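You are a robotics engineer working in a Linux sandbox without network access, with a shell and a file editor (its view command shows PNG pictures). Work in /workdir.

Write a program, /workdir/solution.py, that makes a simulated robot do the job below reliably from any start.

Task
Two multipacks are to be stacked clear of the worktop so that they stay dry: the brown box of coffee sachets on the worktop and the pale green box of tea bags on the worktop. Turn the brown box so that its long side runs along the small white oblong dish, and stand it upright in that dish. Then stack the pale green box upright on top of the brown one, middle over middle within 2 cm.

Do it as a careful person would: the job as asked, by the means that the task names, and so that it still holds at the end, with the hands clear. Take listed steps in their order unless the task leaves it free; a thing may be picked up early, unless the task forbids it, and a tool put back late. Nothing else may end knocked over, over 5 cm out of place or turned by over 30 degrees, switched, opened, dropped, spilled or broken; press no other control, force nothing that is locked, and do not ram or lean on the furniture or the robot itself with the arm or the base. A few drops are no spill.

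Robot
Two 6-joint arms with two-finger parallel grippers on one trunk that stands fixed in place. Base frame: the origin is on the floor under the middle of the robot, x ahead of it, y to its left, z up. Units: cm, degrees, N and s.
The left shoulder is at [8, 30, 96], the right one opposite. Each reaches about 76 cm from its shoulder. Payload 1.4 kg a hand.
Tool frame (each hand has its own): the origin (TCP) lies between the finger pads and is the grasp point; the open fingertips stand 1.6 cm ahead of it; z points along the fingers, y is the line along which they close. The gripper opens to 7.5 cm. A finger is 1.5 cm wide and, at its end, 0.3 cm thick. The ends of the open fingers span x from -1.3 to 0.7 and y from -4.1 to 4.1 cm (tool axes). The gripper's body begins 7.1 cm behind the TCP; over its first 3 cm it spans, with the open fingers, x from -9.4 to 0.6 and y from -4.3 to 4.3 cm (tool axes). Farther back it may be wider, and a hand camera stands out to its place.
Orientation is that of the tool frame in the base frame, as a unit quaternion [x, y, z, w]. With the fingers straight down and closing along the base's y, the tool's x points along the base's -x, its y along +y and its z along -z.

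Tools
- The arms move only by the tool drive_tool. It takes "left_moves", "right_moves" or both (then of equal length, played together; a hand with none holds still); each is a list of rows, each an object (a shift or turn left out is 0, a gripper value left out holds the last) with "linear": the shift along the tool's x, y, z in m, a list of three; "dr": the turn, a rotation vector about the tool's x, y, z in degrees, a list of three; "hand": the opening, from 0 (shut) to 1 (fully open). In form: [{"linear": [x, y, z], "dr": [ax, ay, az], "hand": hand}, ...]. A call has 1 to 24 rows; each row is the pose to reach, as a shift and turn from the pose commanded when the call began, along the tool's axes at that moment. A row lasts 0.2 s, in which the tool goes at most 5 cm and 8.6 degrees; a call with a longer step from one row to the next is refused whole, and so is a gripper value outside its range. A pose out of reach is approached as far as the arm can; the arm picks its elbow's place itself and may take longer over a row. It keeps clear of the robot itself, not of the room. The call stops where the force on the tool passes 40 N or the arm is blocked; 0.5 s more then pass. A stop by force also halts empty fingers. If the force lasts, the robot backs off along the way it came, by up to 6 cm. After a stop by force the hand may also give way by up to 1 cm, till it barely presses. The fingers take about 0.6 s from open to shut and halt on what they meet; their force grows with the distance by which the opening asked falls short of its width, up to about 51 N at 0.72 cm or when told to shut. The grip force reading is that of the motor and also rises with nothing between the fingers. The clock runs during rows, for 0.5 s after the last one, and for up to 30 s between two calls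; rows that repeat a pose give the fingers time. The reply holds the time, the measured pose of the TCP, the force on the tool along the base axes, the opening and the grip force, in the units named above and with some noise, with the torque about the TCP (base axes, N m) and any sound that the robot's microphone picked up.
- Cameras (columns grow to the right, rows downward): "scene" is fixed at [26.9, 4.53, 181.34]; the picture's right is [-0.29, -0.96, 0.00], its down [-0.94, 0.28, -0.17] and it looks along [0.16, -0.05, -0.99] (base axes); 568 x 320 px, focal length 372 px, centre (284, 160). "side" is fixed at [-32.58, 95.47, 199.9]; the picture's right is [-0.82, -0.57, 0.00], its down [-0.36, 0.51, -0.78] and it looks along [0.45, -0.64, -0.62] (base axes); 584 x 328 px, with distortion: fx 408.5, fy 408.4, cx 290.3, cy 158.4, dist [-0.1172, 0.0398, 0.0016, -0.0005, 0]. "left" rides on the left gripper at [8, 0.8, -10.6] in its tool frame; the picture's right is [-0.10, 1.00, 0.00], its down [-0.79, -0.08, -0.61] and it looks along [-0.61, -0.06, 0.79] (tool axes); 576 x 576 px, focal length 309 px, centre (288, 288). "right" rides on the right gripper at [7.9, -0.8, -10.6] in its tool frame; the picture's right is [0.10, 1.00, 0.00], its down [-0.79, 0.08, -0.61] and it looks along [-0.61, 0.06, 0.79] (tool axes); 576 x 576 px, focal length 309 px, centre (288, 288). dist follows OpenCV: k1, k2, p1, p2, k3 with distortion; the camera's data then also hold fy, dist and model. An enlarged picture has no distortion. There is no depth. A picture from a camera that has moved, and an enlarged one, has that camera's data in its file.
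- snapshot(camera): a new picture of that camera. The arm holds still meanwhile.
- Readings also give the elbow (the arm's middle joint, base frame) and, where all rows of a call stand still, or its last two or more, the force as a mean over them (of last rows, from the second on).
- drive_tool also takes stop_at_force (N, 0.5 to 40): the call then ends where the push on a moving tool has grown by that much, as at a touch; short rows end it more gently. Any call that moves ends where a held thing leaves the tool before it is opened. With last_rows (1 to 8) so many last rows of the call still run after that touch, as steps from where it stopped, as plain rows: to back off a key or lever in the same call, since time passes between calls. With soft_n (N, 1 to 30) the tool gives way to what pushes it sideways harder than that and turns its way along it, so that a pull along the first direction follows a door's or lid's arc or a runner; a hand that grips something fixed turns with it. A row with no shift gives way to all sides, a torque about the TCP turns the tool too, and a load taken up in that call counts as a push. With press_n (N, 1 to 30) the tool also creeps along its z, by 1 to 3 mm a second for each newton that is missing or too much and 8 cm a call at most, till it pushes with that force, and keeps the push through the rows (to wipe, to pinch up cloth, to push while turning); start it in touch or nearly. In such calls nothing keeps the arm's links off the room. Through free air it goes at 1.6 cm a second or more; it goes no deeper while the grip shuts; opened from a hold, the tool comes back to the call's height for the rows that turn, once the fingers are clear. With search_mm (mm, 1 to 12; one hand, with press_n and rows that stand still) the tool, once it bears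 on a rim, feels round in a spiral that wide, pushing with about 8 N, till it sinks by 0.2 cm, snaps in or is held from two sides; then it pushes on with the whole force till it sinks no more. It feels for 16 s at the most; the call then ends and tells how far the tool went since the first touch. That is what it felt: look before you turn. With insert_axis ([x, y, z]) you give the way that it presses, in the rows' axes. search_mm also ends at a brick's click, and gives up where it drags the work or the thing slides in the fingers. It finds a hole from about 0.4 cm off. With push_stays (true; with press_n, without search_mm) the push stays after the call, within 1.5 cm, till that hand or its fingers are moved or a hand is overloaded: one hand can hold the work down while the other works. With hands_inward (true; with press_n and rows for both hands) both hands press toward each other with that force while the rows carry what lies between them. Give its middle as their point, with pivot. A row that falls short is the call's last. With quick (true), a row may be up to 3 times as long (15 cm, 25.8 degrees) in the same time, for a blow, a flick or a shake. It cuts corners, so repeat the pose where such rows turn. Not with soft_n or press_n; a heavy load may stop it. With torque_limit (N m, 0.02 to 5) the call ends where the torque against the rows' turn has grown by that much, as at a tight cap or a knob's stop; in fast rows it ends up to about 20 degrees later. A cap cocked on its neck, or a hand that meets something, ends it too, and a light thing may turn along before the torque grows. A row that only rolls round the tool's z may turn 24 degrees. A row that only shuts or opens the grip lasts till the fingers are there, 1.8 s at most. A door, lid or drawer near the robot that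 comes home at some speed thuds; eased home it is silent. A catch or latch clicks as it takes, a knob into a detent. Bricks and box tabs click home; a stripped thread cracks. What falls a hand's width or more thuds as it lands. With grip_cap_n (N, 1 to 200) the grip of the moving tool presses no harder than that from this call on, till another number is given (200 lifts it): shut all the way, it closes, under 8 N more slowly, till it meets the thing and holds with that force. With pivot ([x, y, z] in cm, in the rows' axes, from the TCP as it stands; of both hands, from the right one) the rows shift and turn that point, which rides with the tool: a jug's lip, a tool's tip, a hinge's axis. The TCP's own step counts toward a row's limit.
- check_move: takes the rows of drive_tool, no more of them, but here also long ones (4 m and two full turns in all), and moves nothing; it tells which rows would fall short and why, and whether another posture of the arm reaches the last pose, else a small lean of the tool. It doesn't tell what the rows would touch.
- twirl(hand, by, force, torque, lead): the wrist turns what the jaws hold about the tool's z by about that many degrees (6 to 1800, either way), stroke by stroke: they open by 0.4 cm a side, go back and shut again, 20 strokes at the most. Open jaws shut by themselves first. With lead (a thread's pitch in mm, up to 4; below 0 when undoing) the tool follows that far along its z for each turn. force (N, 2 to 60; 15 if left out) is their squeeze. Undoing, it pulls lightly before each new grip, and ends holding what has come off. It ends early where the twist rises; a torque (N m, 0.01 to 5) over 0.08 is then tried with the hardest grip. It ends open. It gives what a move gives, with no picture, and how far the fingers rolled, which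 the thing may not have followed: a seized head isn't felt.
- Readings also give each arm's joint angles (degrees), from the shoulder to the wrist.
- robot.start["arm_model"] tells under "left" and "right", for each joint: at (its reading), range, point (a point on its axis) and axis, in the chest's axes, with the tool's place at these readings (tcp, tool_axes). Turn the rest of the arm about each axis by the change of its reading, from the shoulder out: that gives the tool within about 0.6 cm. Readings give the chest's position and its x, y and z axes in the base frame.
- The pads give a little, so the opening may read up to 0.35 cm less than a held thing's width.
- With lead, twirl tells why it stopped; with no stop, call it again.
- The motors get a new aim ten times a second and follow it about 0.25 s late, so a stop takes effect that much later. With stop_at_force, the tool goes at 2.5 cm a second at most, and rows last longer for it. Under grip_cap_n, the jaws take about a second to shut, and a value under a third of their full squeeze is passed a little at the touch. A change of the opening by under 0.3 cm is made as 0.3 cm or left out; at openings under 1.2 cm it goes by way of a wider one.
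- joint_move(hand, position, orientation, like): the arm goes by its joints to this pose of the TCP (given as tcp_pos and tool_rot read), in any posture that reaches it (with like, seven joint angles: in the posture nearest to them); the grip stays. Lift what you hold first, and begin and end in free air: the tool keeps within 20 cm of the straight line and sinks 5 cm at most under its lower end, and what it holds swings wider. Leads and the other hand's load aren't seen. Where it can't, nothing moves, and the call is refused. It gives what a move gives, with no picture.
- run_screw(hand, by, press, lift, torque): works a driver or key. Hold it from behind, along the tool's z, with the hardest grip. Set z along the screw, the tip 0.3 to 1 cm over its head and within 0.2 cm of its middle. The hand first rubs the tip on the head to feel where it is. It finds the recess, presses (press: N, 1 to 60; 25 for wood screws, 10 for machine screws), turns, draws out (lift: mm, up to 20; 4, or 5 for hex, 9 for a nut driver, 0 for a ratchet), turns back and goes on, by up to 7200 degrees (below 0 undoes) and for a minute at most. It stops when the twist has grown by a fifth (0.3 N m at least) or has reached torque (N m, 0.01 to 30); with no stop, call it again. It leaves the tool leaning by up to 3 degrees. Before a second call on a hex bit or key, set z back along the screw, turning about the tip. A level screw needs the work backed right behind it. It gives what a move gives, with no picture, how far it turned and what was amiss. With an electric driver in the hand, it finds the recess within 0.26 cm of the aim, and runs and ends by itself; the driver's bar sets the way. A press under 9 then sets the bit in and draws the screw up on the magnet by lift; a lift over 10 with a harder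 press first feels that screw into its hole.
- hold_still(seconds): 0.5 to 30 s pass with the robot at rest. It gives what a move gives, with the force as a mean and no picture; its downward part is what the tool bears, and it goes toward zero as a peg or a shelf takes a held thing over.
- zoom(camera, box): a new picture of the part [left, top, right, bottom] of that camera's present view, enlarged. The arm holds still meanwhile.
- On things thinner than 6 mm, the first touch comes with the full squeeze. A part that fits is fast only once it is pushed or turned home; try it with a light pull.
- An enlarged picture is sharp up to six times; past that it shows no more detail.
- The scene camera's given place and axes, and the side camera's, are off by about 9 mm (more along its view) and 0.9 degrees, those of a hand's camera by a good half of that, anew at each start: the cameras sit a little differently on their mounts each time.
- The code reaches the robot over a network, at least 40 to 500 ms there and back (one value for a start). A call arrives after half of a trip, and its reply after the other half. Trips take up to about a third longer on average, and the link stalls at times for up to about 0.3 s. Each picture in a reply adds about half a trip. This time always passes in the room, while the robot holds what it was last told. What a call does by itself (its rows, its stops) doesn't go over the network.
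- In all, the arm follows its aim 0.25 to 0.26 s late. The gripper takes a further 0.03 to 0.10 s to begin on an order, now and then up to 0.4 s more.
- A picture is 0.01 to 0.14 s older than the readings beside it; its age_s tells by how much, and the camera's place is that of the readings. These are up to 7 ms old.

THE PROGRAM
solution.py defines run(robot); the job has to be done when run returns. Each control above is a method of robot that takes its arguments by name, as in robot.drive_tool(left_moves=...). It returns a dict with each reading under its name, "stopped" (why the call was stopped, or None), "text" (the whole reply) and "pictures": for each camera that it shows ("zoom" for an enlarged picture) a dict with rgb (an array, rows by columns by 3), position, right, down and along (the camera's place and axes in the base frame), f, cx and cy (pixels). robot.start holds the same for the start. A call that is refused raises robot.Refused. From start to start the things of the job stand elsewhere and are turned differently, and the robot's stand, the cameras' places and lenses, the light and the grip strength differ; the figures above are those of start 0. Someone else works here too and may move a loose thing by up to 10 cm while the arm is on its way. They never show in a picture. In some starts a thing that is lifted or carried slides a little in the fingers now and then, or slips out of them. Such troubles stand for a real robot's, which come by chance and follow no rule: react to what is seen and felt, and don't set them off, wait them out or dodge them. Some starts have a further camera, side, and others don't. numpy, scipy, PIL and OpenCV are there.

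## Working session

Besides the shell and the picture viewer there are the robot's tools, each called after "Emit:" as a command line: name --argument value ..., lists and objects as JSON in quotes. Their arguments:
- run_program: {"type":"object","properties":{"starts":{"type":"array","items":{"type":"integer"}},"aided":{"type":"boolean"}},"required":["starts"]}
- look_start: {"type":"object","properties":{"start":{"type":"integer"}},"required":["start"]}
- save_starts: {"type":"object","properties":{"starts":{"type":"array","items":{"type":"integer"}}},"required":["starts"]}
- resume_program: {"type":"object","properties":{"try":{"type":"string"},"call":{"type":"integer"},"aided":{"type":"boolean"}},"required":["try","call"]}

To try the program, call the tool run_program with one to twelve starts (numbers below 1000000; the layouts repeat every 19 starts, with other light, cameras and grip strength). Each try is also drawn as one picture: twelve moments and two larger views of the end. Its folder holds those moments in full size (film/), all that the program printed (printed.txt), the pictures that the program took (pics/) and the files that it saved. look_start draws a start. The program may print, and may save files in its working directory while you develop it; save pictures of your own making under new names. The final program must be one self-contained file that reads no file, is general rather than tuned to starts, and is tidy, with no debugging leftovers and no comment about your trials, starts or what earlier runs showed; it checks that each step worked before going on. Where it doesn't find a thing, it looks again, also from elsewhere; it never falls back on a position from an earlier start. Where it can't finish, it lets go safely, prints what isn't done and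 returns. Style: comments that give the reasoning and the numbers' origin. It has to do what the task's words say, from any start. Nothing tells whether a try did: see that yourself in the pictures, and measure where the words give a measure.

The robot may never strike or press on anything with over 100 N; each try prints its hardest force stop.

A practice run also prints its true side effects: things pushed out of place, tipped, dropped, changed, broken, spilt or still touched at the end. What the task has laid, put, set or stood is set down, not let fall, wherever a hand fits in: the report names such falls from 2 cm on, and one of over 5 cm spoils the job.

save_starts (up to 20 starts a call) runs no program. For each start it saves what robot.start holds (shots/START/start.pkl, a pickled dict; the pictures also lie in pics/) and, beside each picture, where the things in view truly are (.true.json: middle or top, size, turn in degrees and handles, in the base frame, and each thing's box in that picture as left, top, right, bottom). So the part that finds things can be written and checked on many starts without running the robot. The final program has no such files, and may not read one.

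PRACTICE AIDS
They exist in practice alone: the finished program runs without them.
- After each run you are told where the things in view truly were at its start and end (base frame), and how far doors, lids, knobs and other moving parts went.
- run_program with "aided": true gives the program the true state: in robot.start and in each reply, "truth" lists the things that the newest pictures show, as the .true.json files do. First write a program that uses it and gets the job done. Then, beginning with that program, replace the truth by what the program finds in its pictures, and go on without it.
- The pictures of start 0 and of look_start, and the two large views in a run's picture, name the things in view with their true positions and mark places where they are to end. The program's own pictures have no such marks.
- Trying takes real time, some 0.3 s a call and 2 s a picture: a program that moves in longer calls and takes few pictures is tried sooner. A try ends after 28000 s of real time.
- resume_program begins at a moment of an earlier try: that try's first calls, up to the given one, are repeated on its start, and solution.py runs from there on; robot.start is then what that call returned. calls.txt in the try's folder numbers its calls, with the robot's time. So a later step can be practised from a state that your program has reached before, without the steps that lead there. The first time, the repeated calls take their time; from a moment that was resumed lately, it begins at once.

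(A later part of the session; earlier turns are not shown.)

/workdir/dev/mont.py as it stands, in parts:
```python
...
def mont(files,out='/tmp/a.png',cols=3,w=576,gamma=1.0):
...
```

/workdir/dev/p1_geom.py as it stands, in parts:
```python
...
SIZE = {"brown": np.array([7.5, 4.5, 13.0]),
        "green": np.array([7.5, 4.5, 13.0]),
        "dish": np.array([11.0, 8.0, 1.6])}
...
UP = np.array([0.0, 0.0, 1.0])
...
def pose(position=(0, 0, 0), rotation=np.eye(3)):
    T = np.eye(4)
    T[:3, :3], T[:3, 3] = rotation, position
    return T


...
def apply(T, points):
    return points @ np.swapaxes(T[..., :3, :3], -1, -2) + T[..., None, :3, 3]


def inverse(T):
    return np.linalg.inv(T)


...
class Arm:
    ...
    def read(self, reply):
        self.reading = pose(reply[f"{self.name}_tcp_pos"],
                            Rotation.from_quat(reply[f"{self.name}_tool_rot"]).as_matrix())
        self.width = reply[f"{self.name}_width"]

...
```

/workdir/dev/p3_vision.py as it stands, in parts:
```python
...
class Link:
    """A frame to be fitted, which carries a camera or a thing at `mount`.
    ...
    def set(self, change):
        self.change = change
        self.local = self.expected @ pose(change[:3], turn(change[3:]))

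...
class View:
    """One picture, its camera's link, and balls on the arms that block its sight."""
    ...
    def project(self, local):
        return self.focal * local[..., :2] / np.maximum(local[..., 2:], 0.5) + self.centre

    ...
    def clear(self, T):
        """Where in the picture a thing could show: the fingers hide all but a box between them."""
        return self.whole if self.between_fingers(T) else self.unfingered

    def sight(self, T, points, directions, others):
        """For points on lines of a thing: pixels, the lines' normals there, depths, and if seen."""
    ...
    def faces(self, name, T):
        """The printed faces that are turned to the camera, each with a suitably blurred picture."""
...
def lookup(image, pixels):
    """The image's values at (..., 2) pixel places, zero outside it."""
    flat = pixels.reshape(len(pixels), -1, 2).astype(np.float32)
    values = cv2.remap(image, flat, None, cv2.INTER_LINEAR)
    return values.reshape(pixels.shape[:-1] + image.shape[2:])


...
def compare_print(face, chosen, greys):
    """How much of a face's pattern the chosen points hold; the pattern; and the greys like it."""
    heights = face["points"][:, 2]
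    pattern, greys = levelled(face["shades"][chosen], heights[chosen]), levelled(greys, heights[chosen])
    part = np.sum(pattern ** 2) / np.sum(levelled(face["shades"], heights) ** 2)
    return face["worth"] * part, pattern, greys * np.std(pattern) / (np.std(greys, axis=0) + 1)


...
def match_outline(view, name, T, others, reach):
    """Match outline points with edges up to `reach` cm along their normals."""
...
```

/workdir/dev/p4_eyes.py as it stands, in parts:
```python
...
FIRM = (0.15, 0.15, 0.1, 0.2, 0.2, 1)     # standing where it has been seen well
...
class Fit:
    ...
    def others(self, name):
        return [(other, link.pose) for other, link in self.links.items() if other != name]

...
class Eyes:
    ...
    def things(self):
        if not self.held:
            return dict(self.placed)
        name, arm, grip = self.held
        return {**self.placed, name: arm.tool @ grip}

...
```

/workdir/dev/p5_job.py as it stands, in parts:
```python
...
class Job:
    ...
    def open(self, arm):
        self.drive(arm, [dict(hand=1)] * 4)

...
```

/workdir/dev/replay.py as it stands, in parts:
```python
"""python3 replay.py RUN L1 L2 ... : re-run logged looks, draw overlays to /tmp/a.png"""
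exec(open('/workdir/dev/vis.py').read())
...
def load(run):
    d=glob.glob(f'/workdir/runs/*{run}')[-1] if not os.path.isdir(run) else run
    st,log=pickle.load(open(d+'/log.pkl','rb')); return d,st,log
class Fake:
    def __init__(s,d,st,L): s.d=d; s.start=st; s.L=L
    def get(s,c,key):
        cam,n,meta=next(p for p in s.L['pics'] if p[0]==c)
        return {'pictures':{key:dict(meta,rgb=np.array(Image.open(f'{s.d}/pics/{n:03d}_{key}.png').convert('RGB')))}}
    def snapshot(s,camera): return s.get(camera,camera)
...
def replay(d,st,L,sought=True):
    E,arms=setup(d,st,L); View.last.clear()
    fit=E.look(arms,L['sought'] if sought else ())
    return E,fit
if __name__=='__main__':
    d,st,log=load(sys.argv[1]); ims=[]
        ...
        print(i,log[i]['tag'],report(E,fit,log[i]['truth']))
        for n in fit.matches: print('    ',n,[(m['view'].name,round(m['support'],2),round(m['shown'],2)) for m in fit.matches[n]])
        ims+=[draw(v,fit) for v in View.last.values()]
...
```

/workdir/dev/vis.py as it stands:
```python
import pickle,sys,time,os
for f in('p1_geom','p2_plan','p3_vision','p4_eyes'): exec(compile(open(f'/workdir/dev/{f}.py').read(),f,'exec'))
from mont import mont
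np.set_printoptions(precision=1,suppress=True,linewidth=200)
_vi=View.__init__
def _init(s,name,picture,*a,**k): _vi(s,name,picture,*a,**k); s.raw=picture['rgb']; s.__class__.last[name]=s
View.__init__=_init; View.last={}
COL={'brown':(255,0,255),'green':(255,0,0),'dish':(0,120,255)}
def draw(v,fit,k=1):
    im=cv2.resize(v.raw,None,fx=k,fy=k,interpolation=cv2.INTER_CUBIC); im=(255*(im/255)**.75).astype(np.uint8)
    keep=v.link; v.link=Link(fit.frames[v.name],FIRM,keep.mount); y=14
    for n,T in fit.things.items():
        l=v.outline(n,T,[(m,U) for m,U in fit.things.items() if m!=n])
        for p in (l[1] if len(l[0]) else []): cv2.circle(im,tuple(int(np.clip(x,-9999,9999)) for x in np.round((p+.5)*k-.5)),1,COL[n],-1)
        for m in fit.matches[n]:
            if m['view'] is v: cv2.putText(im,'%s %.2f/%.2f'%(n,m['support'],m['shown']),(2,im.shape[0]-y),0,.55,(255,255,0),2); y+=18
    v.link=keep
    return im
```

View /tmp/a.png

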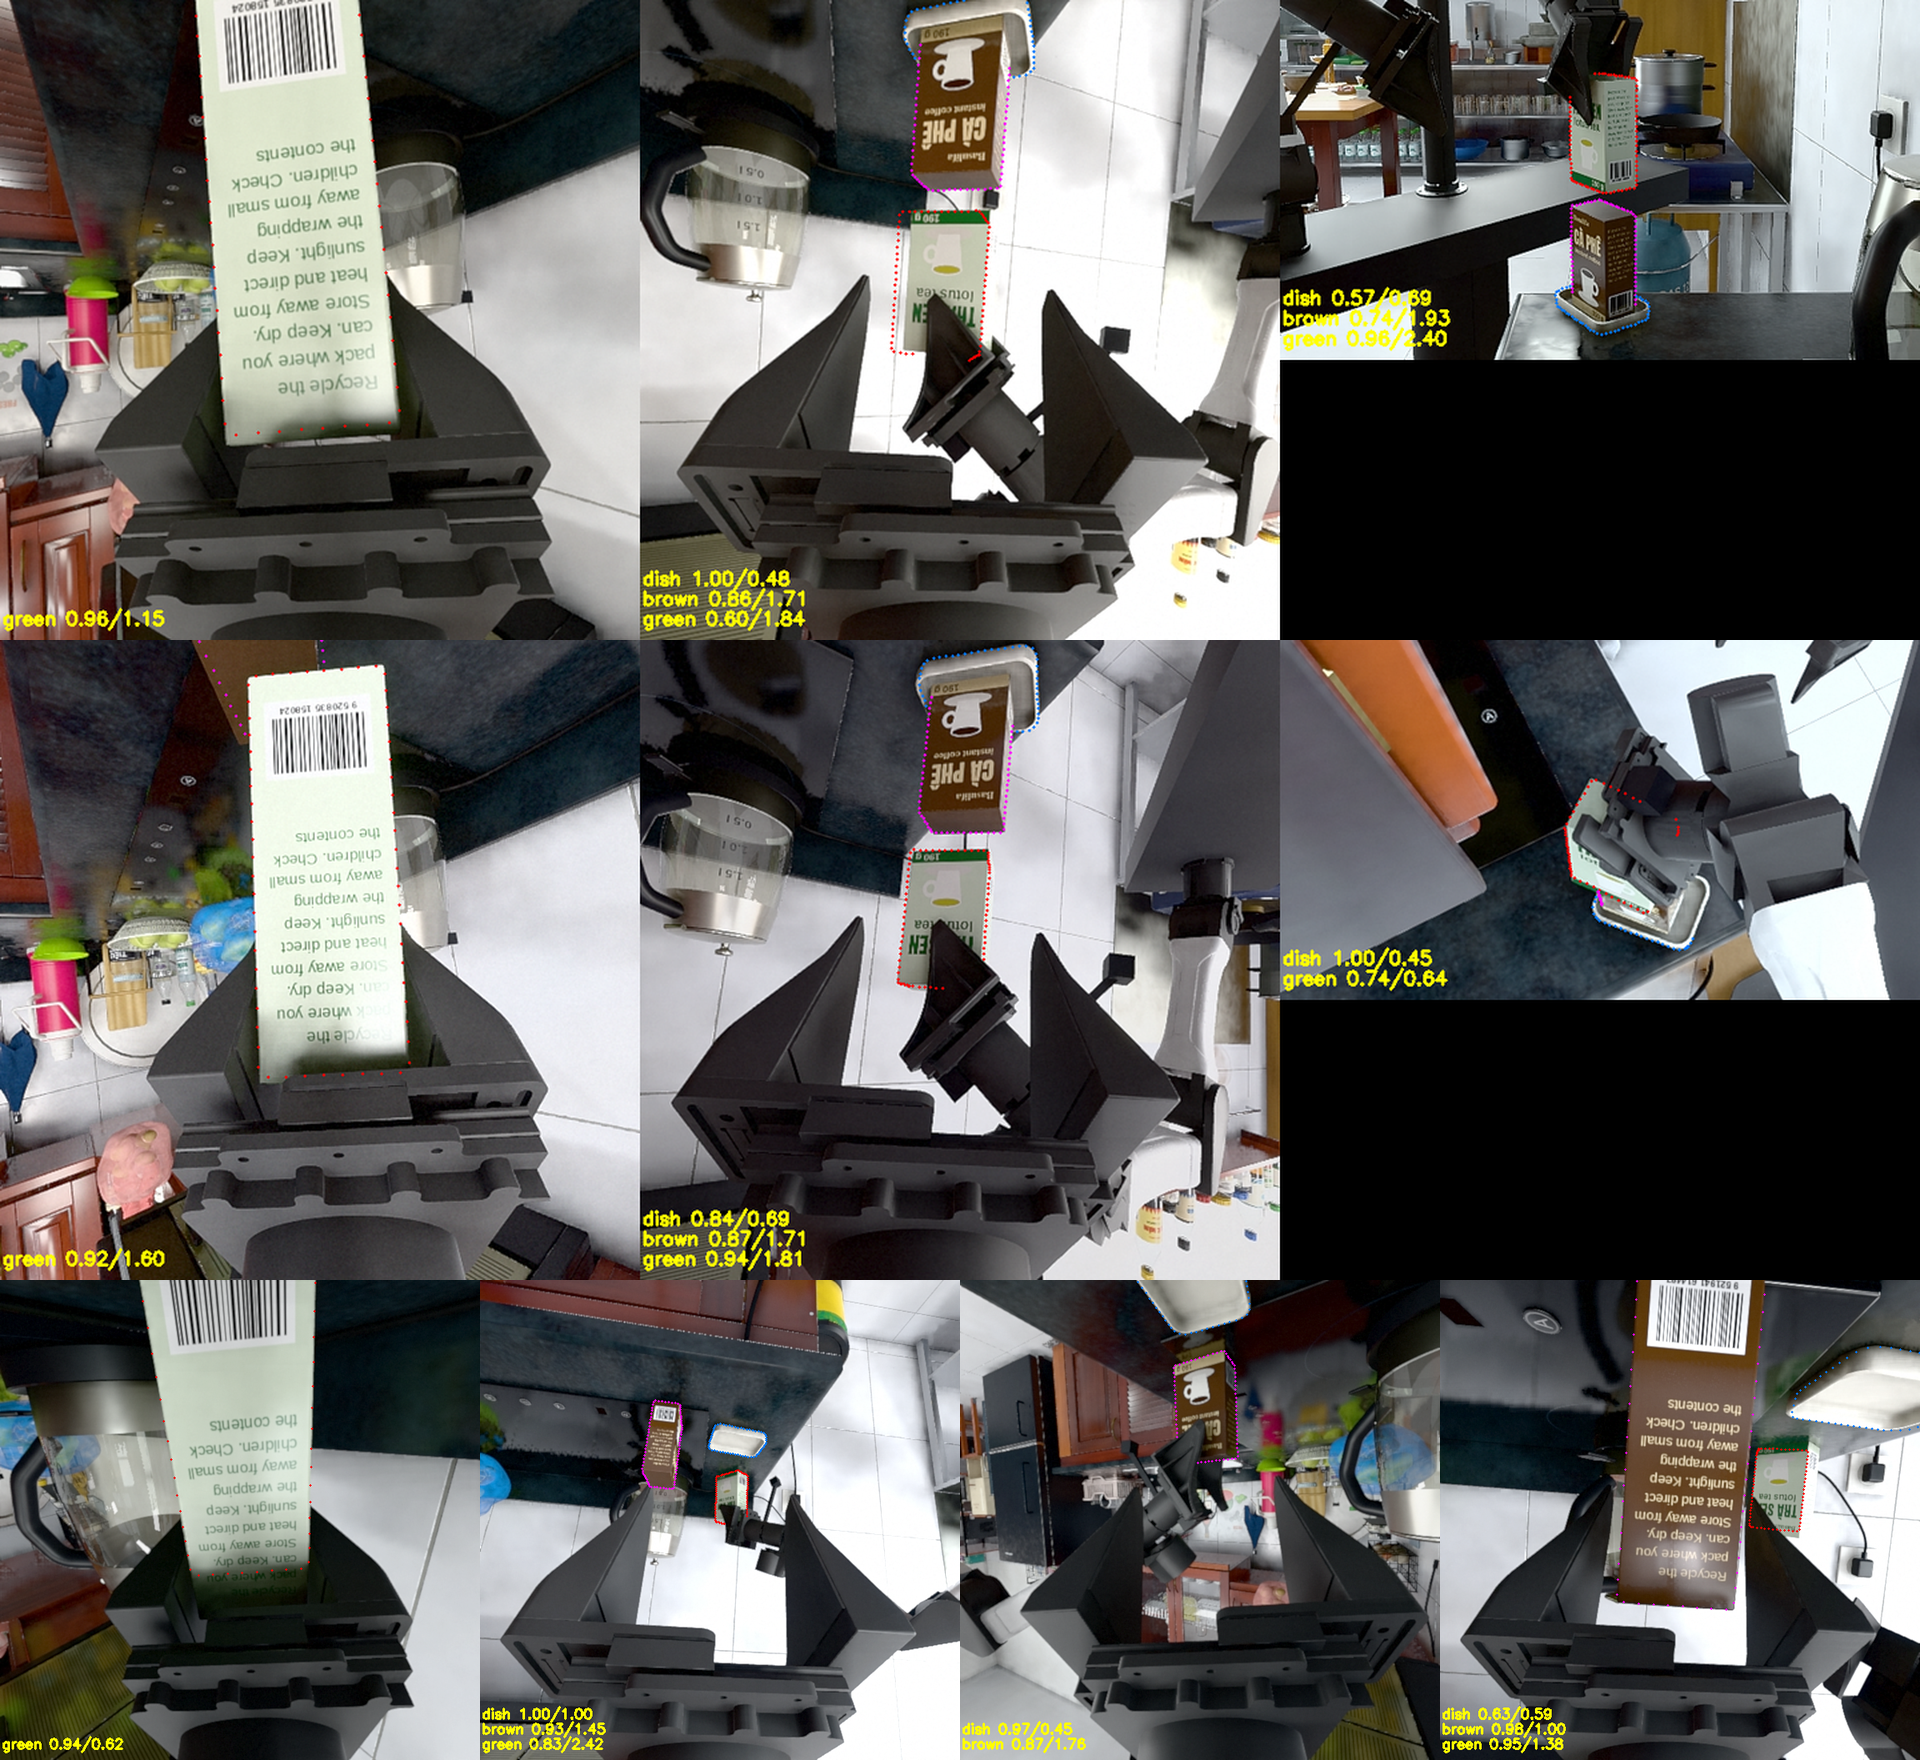

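```bash
cd /workdir/dev; ls ../runs/007_start7/pics/*.png | xargs -n1 basename | tr '\n' ' '; echo; head -20 ../runs/007_start7/calls.txt | cut -c1-150; python3 -c "
import pickle
st,log=pickle.load(open('../runs/007_start7/log.pkl','rb'))
print([(p[0][0],p[1]) for L in log for p in L['pics']])"
```

```text
000_left.png 000_right.png 000_scene.png 000_side.png 004_left.png 005_right.png 006_zoom.png 010_left.png 011_right.png 015_left.png 016_right.png 019_right.png 022_right.png 027_right.png 031_right.png 039_left.png 040_right.png 044_left.png 045_right.png 048_left.png 049_right.png 050_zoom.png 054_left.png 055_right.png 056_zoom.png 065_left.png 066_right.png 067_zoom.png 071_left.png 072_right.png 073_zoom.png 077_left.png 078_right.png 080_zoom.png 084_left.png 085_right.png 088_right.png 092_right.png 094_right.png 096_right.png 103_left.png 104_right.png 108_left.png 109_right.png 112_left.png 113_right.png 114_zoom.png 117_left.png 118_right.png 119_zoom.png 130_left.png 131_right.png 132_zoom.png 135_left.png 137_right.png 138_zoom.png 141_left.png 142_right.png 143_zoom.png 147_left.png 148_right.png 151_right.png 157_left.png 158_right.png 159_zoom.png 163_left.png 164_right.png 166_left.png 167_right.png 170_right.png 172_right.png 178_left.png 179_right.png 180_zoom.png 184_left.png 185_right.png 187_left.png 188_right.png 190_right.png 192_right.png 198_left.png 199_right.png 200_zoom.png 204_left.png 205_right.png 210_left.png 211_right.png 215_right.png 217_right.png 223_left.png 224_right.png 225_zoom.png 228_left.png 229_right.png 231_left.png 232_right.png 235_right.png 237_right.png 243_left.png 244_right.png 245_zoom.png 248_left.png 249_right.png 251_left.png 252_right.png 255_right.png 260_left.png 261_right.png 262_zoom.png 266_left.png 267_right.png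 272_left.png 273_right.png 276_right.png 282_left.png 283_right.png 284_zoom.png 287_left.png 288_right.png 294_left.png 295_right.png 298_right.png 300_right.png 
1 4.5 s drive_tool
2 9.1 s drive_tool
3 9.3 s snapshot
4 9.9 s snapshot
5 10.3 s zoom
6 20.8 s drive_tool
7 25.0 s drive_tool
8 25.2 s snapshot
9 25.6 s snapshot
10 26.9 s drive_tool
11 27.8 s drive_tool
12 28.0 s snapshot
13 28.4 s snapshot
14 30.1 s drive_tool
15 31.0 s drive_tool
16 31.3 s snapshot
17 32.9 s drive_tool
18 33.1 s snapshot
19 34.8 s drive_tool
20 35.8 s drive_tool
[('l', 3), ('r', 4), ('s', 5), ('l', 8), ('r', 9), ('l', 12), ('r', 13), ('r', 16), ('r', 18), ('r', 23), ('r', 26), ('l', 32), ('r', 33), ('l', 37), ('r', 38), ('l', 40), ('r', 41), ('s', 42), ('l', 45), ('r', 46), ('s', 47), ('l', 55), ('r', 56), ('s', 57), ('l', 60), ('r', 61), ('s', 62), ('l', 65), ('r', 66), ('s', 67), ('l', 70), ('r', 71), ('r', 74), ('r', 77), ('r', 79), ('r', 81), ('l', 87), ('r', 88), ('l', 91), ('r', 92), ('l', 94), ('r', 95), ('s', 96), ('l', 99), ('r', 100), ('s', 101), ('l', 110), ('r', 111), ('s', 112), ('l', 115), ('r', 116), ('s', 117), ('l', 120), ('r', 121), ('s', 122), ('l', 125), ('r', 126), ('r', 128), ('l', 133), ('r', 134), ('s', 135), ('l', 138), ('r', 139), ('l', 141), ('r', 142), ('r', 144), ('r', 146), ('l', 151), ('r', 152), ('s', 153), ('l', 156), ('r', 157), ('l', 159), ('r', 160), ('r', 162), ('r', 164), ('l', 169), ('r', 170), ('s', 171), ('l', 174), ('r', 175), ('l', 180), ('r', 181), ('r', 184), ('r', 186), ('l', 191), ('r', 192), ('s', 193), ('l', 196), ('r', 197), ('l', 199), ('r', 200), ('r', 202), ('r', 204), ('l', 209), ('r', 210), ('s', 211), ('l', 214), ('r', 215), ('l', 217), ('r', 218), ('r', 220), ('l', 225), ('r', 226), ('s', 227), ('l', 230), ('r', 231), ('l', 236), ('r',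 237), ('r', 240), ('l', 245), ('r', 246), ('s', 247), ('l', 250), ('r', 251), ('l', 256), ('r', 257), ('r', 260), ('r', 262)]
```

```bash
cd /workdir/dev; python3 - <<'EOF'
s=open('replay.py').read()
s=s.replace("st,log=pickle.load(open(d+'/log.pkl','rb')); return d,st,log","""st,log=pickle.load(open(d+'/log.pkl','rb'))
    files=sorted((f for f in glob.glob(d+'/pics/*.png') if not os.path.basename(f).startswith('000')),key=lambda f:int(os.path.basename(f).split('_')[0])); k=0
    for L in log:
        L['pics']=[(c,files[k+i],m) for i,(c,n,m) in enumerate(L['pics'])]; k+=len(L['pics'])
    return d,st,log""")
s=s.replace("Image.open(f'{s.d}/pics/{n:03d}_{key}.png')","Image.open(n)")
s=s.replace("round(m['support'],2),round(m['shown'],2))","'%.2f/%.2f'%(m['support'],m['shown']))")
open('replay.py','w').write(s)
EOF
OMP_NUM_THREADS=1 python3 replay.py 007_start7 30 31 32n 32 51n
```

```text
30 pick b:lr2.4  g:lr1.9  d:l0.5   d[ 0.4 -0.3  0. ] 0 g[ 0.4 -0.1  0.1] 1 b[ 0.3 -0.3  0. ] 0
     dish [('left', '1.00/0.53')]
     green [('left', '1.00/0.89'), ('right', '0.62/1.60')]
     brown [('left', '0.98/1.99'), ('right', '0.95/0.45')]
31 pick b:r0.3   g:r1.1   d:0.0    d[ 0.4 -0.3  0. ] 0 g[ 0.4 -0.1  0.1] 1 b[ 0.3 -0.3  0. ] 0
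     dish []
     green [('right', '0.67/1.59')]
     brown [('right', '0.80/0.35')]
32 pick b:0.2    g:?0.6   d:0.0    d[ 0.4 -0.3  0. ] 0 g[ 0.4 -0.1  0.1] 1 b[ 0.3 -0.3  0. ] 0
     dish []
     green [('right', '0.55/1.09')]
     brown [('right', '0.62/0.27')]
32 pick b:0.2    g:r1.7   d:0.0    d[ 0.4 -0.3  0. ] 0 g[ 1.8 34.9 -0.1] -80 b[ 0.3 -0.3  0. ] 0
     dish []
     green [('right', '0.84/2.00')]
     brown [('right', '0.72/0.27')]
51 pick b:r0.3   g:?0.7   d:0.0    d[ 0.2 -1.   0.1] 1 g[ 0.3 -1.   0. ] 1 b[ 0.2 -1.   0. ] 0
     dish []
     green [('right', '0.53/1.39')]
     brown [('right', '0.76/0.35')]
```

View /tmp/a.png

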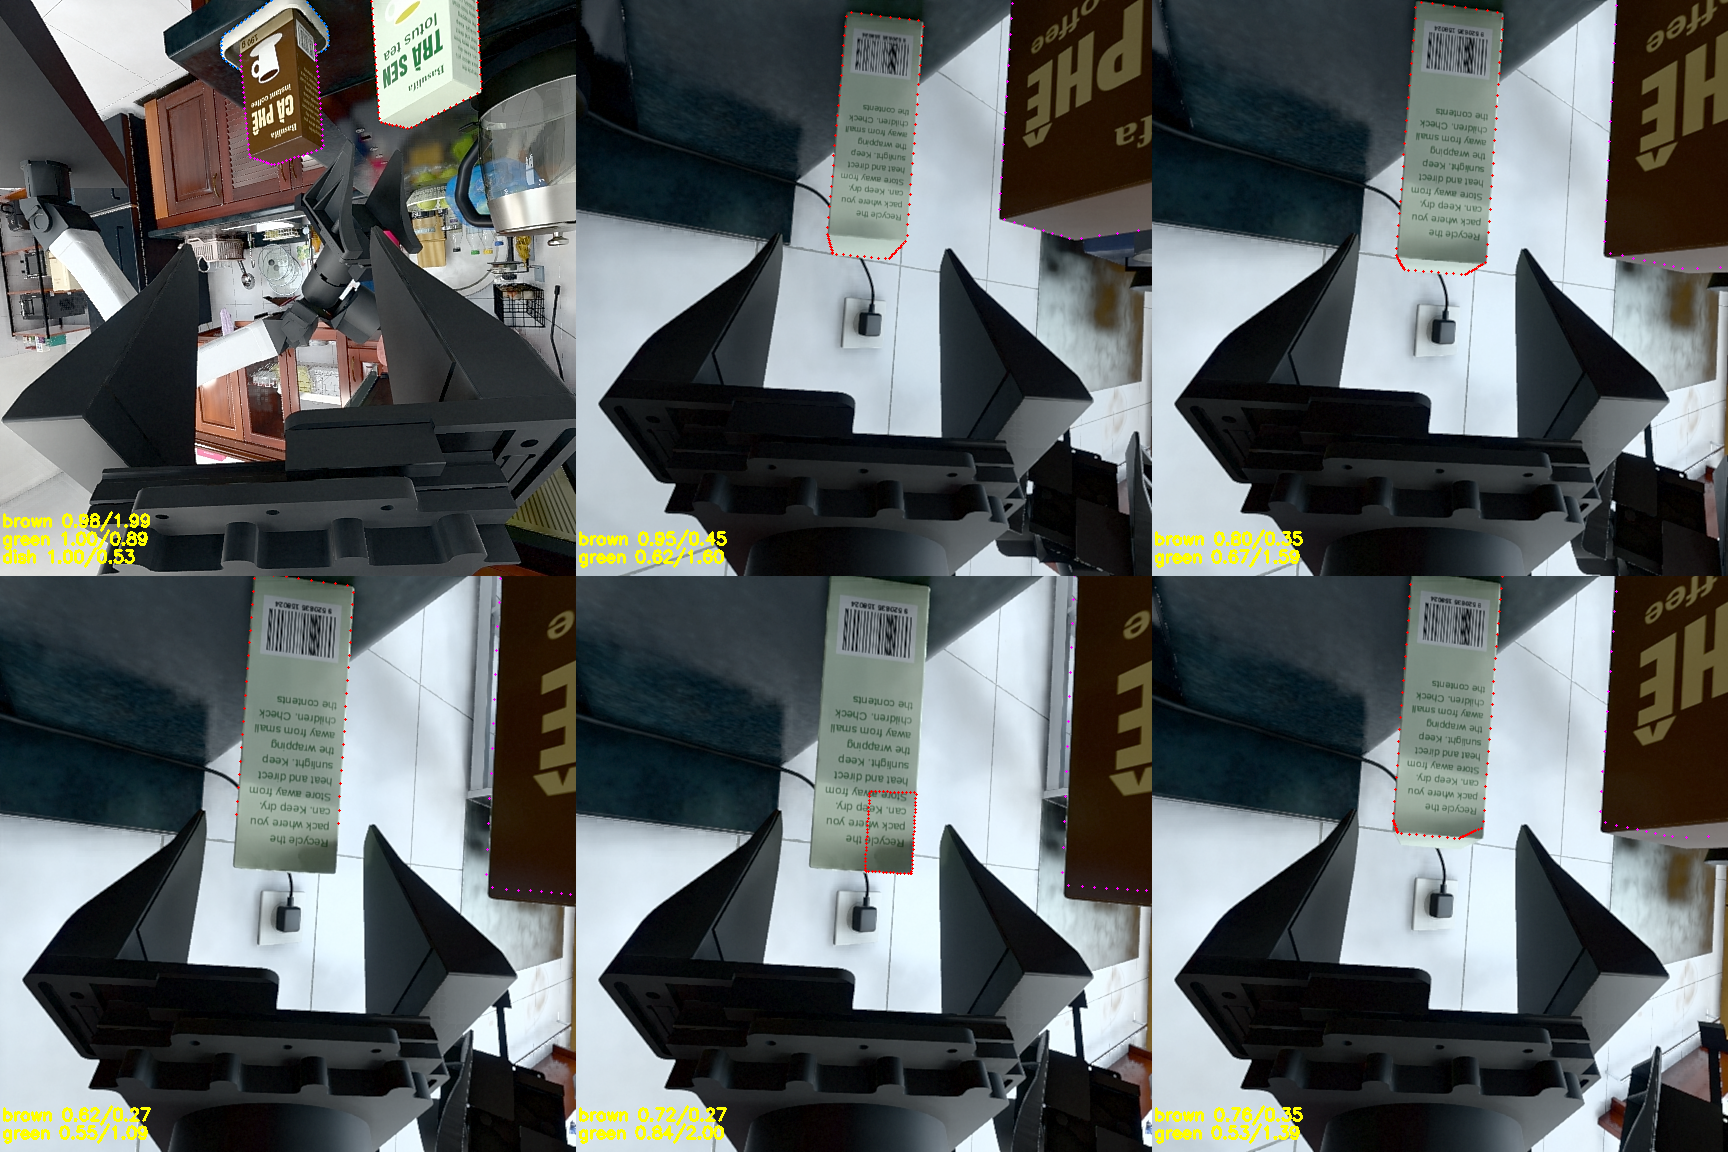

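```bash
cd /workdir/dev; cat > t_parts.py <<'EOF'
exec(open('/workdir/dev/replay.py').read().split("if __name__")[0])
rows=[]
for run in sys.argv[2:]:
    d,st,log=load(run)
    for i,L in enumerate(log):
        E,fit=replay(d,st,L,False)
        for v in View.last.values():
            v.link=Link(fit.frames[v.name],FIRM,v.link.mount)
            for n,T in fit.things.items():
                if n not in L['truth']: continue
                c=L['truth'][n][0]; err=np.linalg.norm(apply(T,UP[None]*SIZE[n][2]/2)[0]-c)
                if err>2: continue
                o=fit.others(n)
                dist=np.linalg.norm(v.link.pose[:3,3]-c)
                for p in match_outline(v,n,T,o,0.3): rows.append((run,i,v.name,n,'outline',p[0],p[1]/p[0],dist))
                for face,grey in v.faces(n,T):
                    pixels,_,depths,seen=v.sight(T,face['points'],UP,o); seen&=lookup(v.clear(T),pixels)>.99
                    if seen.sum()<25: continue
                    part,pattern,greys=compare_print(face,seen,lookup(grey,pixels[seen]))
                    rows.append((run,i,v.name,n,'wide' if face['worth']>.9 else 'narrow',part,pattern@greys/(pattern@pattern+1),dist))
pickle.dump(rows,open(sys.argv[1],'wb'))
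EOF
(OMP_NUM_THREADS=1 python3 t_parts.py /tmp/p1.pkl 007_start{1,2,3,4,5,6} &  OMP_NUM_THREADS=1 python3 t_parts.py /tmp/p2.pkl 006_start0 007_start{7,8,9,10,11,12}; wait)
cat > t_parts2.py <<'EOF'
import pickle,numpy as np
rows=pickle.load(open('/tmp/p1.pkl','rb'))+pickle.load(open('/tmp/p2.pkl','rb'))
for n in('brown','green','dish'):
  for k in('outline','wide','narrow'):
    for cam in('hand','scene'):
      r=[x for x in rows if x[3]==n and x[4]==k and (x[2]=='scene')==(cam=='scene') and x[5]>.2]
      if r: print(n,k,cam,len(r),np.round(np.percentile([x[6] for x in r],[1,5,10,25,50,75]),2))
r=sorted([x for x in rows if x[2]!='scene' and x[5]>.3],key=lambda x:x[6])
seen=set()
for x in r[:150]:
    key=(x[0],x[2],x[3],x[4])
    if key not in seen: seen.add(key); print(x[:5],np.round(x[5:],2))
EOF
python3 t_parts2.py
```

```text
brown outline hand 592 [0.15 0.64 0.69 0.82 0.91 0.97]
brown outline scene 173 [0.04 0.15 0.27 0.55 0.78 0.92]
brown wide hand 333 [0.59 0.81 0.85 0.89 0.92 0.93]
brown wide scene 48 [0.51 0.64 0.7  0.8  0.84 0.85]
brown narrow hand 323 [0.59 0.78 0.83 0.87 0.91 0.94]
brown narrow scene 35 [0.5  0.71 0.73 0.75 0.79 0.9 ]
green outline hand 723 [0.19 0.67 0.73 0.85 0.96 1.  ]
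green outline scene 179 [0.   0.12 0.36 0.71 0.88 0.97]
green wide hand 340 [0.67 0.77 0.79 0.83 0.87 0.94]
green wide scene 33 [0.56 0.71 0.73 0.79 0.85 0.87]
green narrow hand 501 [-0.15  0.4   0.48  0.6   0.74  0.81]
green narrow scene 40 [0.51 0.53 0.54 0.6  0.7  0.81]
dish outline hand 484 [0.09 0.49 0.69 0.81 0.95 1.  ]
dish outline scene 174 [0.29 0.48 0.58 0.75 0.98 1.  ]
('007_start1', 13, 'right', 'brown', 'narrow') [ 0.6  -0.34 40.93]
('007_start4', 5, 'right', 'green', 'narrow') [ 0.57 -0.28 22.71]
('007_start8', 1, 'right', 'green', 'narrow') [ 0.6  -0.16 23.47]
('007_start4', 9, 'right', 'brown', 'narrow') [ 6.000e-01 -1.000e-02  4.514e+01]
('007_start4', 7, 'right', 'green', 'outline') [ 0.85  0.04 22.84]
('007_start1', 13, 'right', 'dish', 'outline') [ 1.    0.06 43.09]
('007_start1', 13, 'right', 'green', 'wide') [ 1.    0.07 53.35]
('007_start4', 9, 'right', 'dish', 'outline') [ 1.    0.08 51.44]
('007_start7', 23, 'right', 'dish', 'outline') [ 0.36  0.09 16.06]
('007_start1', 13, 'right', 'green', 'narrow') [ 0.6   0.11 53.35]
('007_start8', 27, 'right', 'dish', 'outline') [ 0.39  0.12 16.77]
('007_start1', 13, 'right', 'green', 'outline') [ 1.    0.14 53.35]
('007_start4', 9, 'right', 'brown', 'outline') [ 0.92  0.16 45.14]
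('007_start1', 13, 'right', 'brown', 'outline') [ 1.    0.18 40.93]
('007_start8', 1, 'right', 'green', 'outline') [ 0.93  0.18 23.47]
('007_start5', 50, 'right', 'green', 'outline') [ 0.86  0.25 49.81]
('007_start7', 27, 'right', 'green', 'narrow') [ 0.6   0.26 20.92]
('007_start5', 9, 'right', 'green', 'narrow') [ 0.6   0.27 72.43]
('007_start5', 36, 'left', 'dish', 'outline') [ 0.39  0.28 23.23]
('007_start3', 8, 'right', 'green', 'outline') [ 0.36  0.3  27.71]
('007_start2', 37, 'left', 'dish', 'outline') [ 0.41  0.31 32.77]
('007_start3', 23, 'left', 'brown', 'wide') [ 0.74  0.33 48.18]
('007_start12', 25, 'right', 'dish', 'outline') [ 0.34  0.36 16.36]
('007_start5', 25, 'right', 'green', 'wide') [ 0.76  0.37 64.47]
('007_start9', 27, 'left', 'green', 'narrow') [ 0.6   0.4  23.13]
('007_start6', 19, 'right', 'green', 'outline') [ 0.35  0.41 62.4 ]
('007_start11', 14, 'left', 'green', 'narrow') [ 0.6   0.44 22.33]
('006_start0', 6, 'right', 'green', 'outline') [ 0.79  0.47 36.71]
('007_start6', 14, 'left', 'green', 'narrow') [ 0.6   0.47 23.53]
('007_start2', 46, 'left', 'brown', 'outline') [ 0.48  0.48 45.51]
('007_start2', 34, 'left', 'green', 'narrow') [ 0.6   0.48 24.07]
('007_start2', 20, 'right', 'green', 'narrow') [ 0.6   0.49 34.74]
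('007_start9', 11, 'left', 'brown', 'outline') [ 0.7   0.49 32.14]
('007_start8', 1, 'left', 'green', 'narrow') [ 0.6   0.49 33.29]
('007_start5', 38, 'left', 'green', 'narrow') [ 0.6   0.5  24.71]
('007_start4', 22, 'left', 'dish', 'outline') [ 0.61  0.51 49.19]
('007_start10', 14, 'left', 'green', 'narrow') [ 0.58  0.52 22.69]
('007_start8', 15, 'left', 'brown', 'outline') [ 0.31  0.54 60.13]
('007_start6', 11, 'right', 'green', 'narrow') [ 0.6   0.55 43.69]
('007_start9', 11, 'left', 'brown', 'narrow') [ 0.6   0.55 32.14]
('007_start5', 26, 'left', 'brown', 'outline') [ 0.78  0.55 22.48]
('007_start10', 25, 'left', 'dish', 'outline') [ 0.67  0.56 49.44]
('007_start9', 20, 'right', 'green', 'narrow') [ 0.6   0.56 32.77]
('007_start1', 23, 'left', 'brown', 'outline') [ 0.93  0.56 32.85]
('007_start4', 23, 'left', 'brown', 'wide') [ 0.53  0.57 59.89]
```

```bash
cd /workdir/dev; OMP_NUM_THREADS=1 python3 replay.py 007_start4 0 1n 7 | cut -c1-200; cp /tmp/a.png /tmp/b.png;  OMP_NUM_THREADS=1 python3 replay.py 007_start8 0 1n | cut -c1-200
```

```text
0 survey b:lrs4.3 g:lrs3.7 d:lrs2.8 g[ 1.1 -0.7  0. ] 5 b[ 1.3 -0.6 -0. ] -1 d[ 1.2 -0.7  0.1] 0
     green [('left', '0.98/2.00'), ('right', '0.64/1.60'), ('scene', '0.74/1.00')]
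     brown [('left', '0.96/2.00'), ('right', '0.94/1.49'), ('scene', '0.96/1.00')]
     dish [('left', '0.84/1.00'), ('right', '1.00/1.00'), ('scene', '1.00/1.00')]
1 pick b:l1.4   g:l?2.1  d:l0.6   g[ 1.1 -0.7  0. ] 5 b[ 1.3 -0.6 -0.1] -1 d[ 1.2 -0.7  0. ] 0
     green [('left', '0.98/2.00'), ('right', '0.10/1.16')]
     brown [('left', '0.95/1.44')]
     dish [('left', '0.78/0.77')]
7 pick b:l1.4   g:lr2.5  d:l0.6   g[ 0.5 -0.1 -0.2] 3 b[ 1.1 -0.1 -0.1] -0 d[ 0.7 -0.3 -0. ] 1
     green [('left', '0.99/2.00'), ('right', '0.62/0.81')]
     brown [('left', '0.96/1.49')]
     dish [('left', '0.76/0.80')]
0 survey b:lrs4.1 g:lrs4.2 d:lrs2.9 g[ 0.9 -0.9 -0. ] 5 b[ 0.7 -1.1 -0.2] -2 d[ 0.6 -1.   0.1] -2
     green [('left', '0.96/2.00'), ('right', '0.81/1.60'), ('scene', '1.00/1.00')]
     brown [('left', '0.95/1.73'), ('right', '0.98/1.60'), ('scene', '0.87/1.00')]
     dish [('left', '0.91/1.00'), ('right', '1.00/1.00'), ('scene', '1.00/1.00')]
1 pick b:0.2    g:l?2.3  d:l0.5   g[ 0.9 -0.9 -0. ] 5 b[ 0.7 -1.1 -0.2] -2 d[ 0.7 -1.   0. ] -1
     green [('left', '0.83/2.60'), ('right', '0.11/1.53')]
     brown [('left', '0.65/0.36')]
     dish [('left', '0.87/0.61')]
```

View /tmp/b.png

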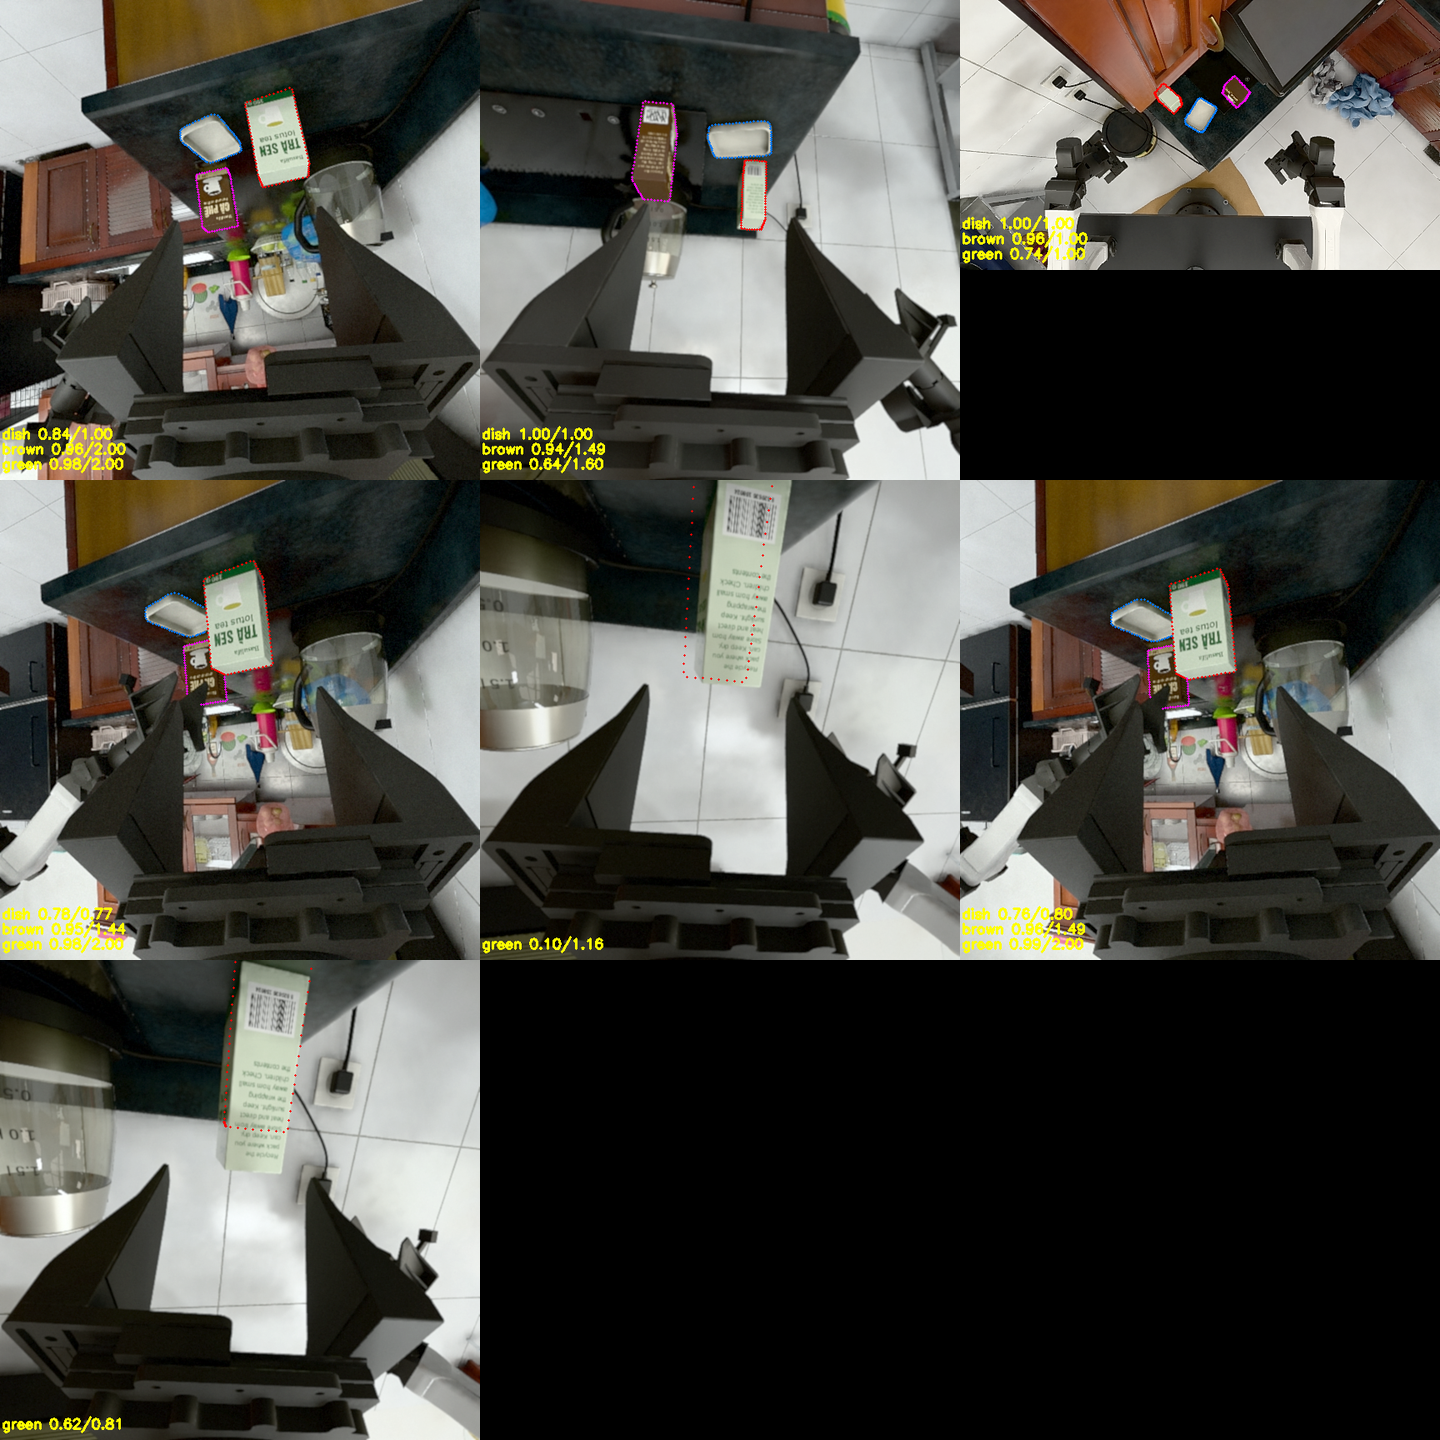

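```bash
cd /workdir/dev; cat > t_narrow.py <<'EOF'
exec(open('/workdir/dev/replay.py').read().split("if __name__")[0])
rows=pickle.load(open('/tmp/p1.pkl','rb'))+pickle.load(open('/tmp/p2.pkl','rb'))
r=[x for x in rows if x[3]=='green' and x[4]=='narrow' and x[2]!='scene' and x[5]>.4]
r.sort(key=lambda x:x[6]); r=r[8:200:8]
ims=[]
for x in r:
    d,st,log=load(x[0]); E,fit=replay(d,st,log[x[1]],False); v=View.last[x[2]]; v.link=Link(fit.frames[v.name],FIRM,v.link.mount)
    T=fit.things['green']
    for face,grey in v.faces('green',T):
        if face['worth']>.9: continue
        n=face['normal']; a=np.cross(UP,n)
        u,z=np.meshgrid(np.arange(-2.8,2.8,.04),np.arange(13.5,-.5,-.04))
        P=n*3.75+u[...,None]*a+z[...,None]*UP
        px=v.project(apply(inverse(v.link.pose)@T,P.reshape(-1,3))).reshape(*u.shape,2)
        im=lookup(v.raw,px); im=np.ascontiguousarray(im); cv2.putText(im,'%.2f'%x[6],(2,14),0,.5,(255,0,0),2); cv2.putText(im,'%s:%d'%(x[0][9:],x[1]),(60,14),0,.5,(255,0,0),2); ims.append(im)
mont(ims,cols=12,w=140)
EOF
OMP_NUM_THREADS=1 python3 t_narrow.py
```

```text
(no output)
```

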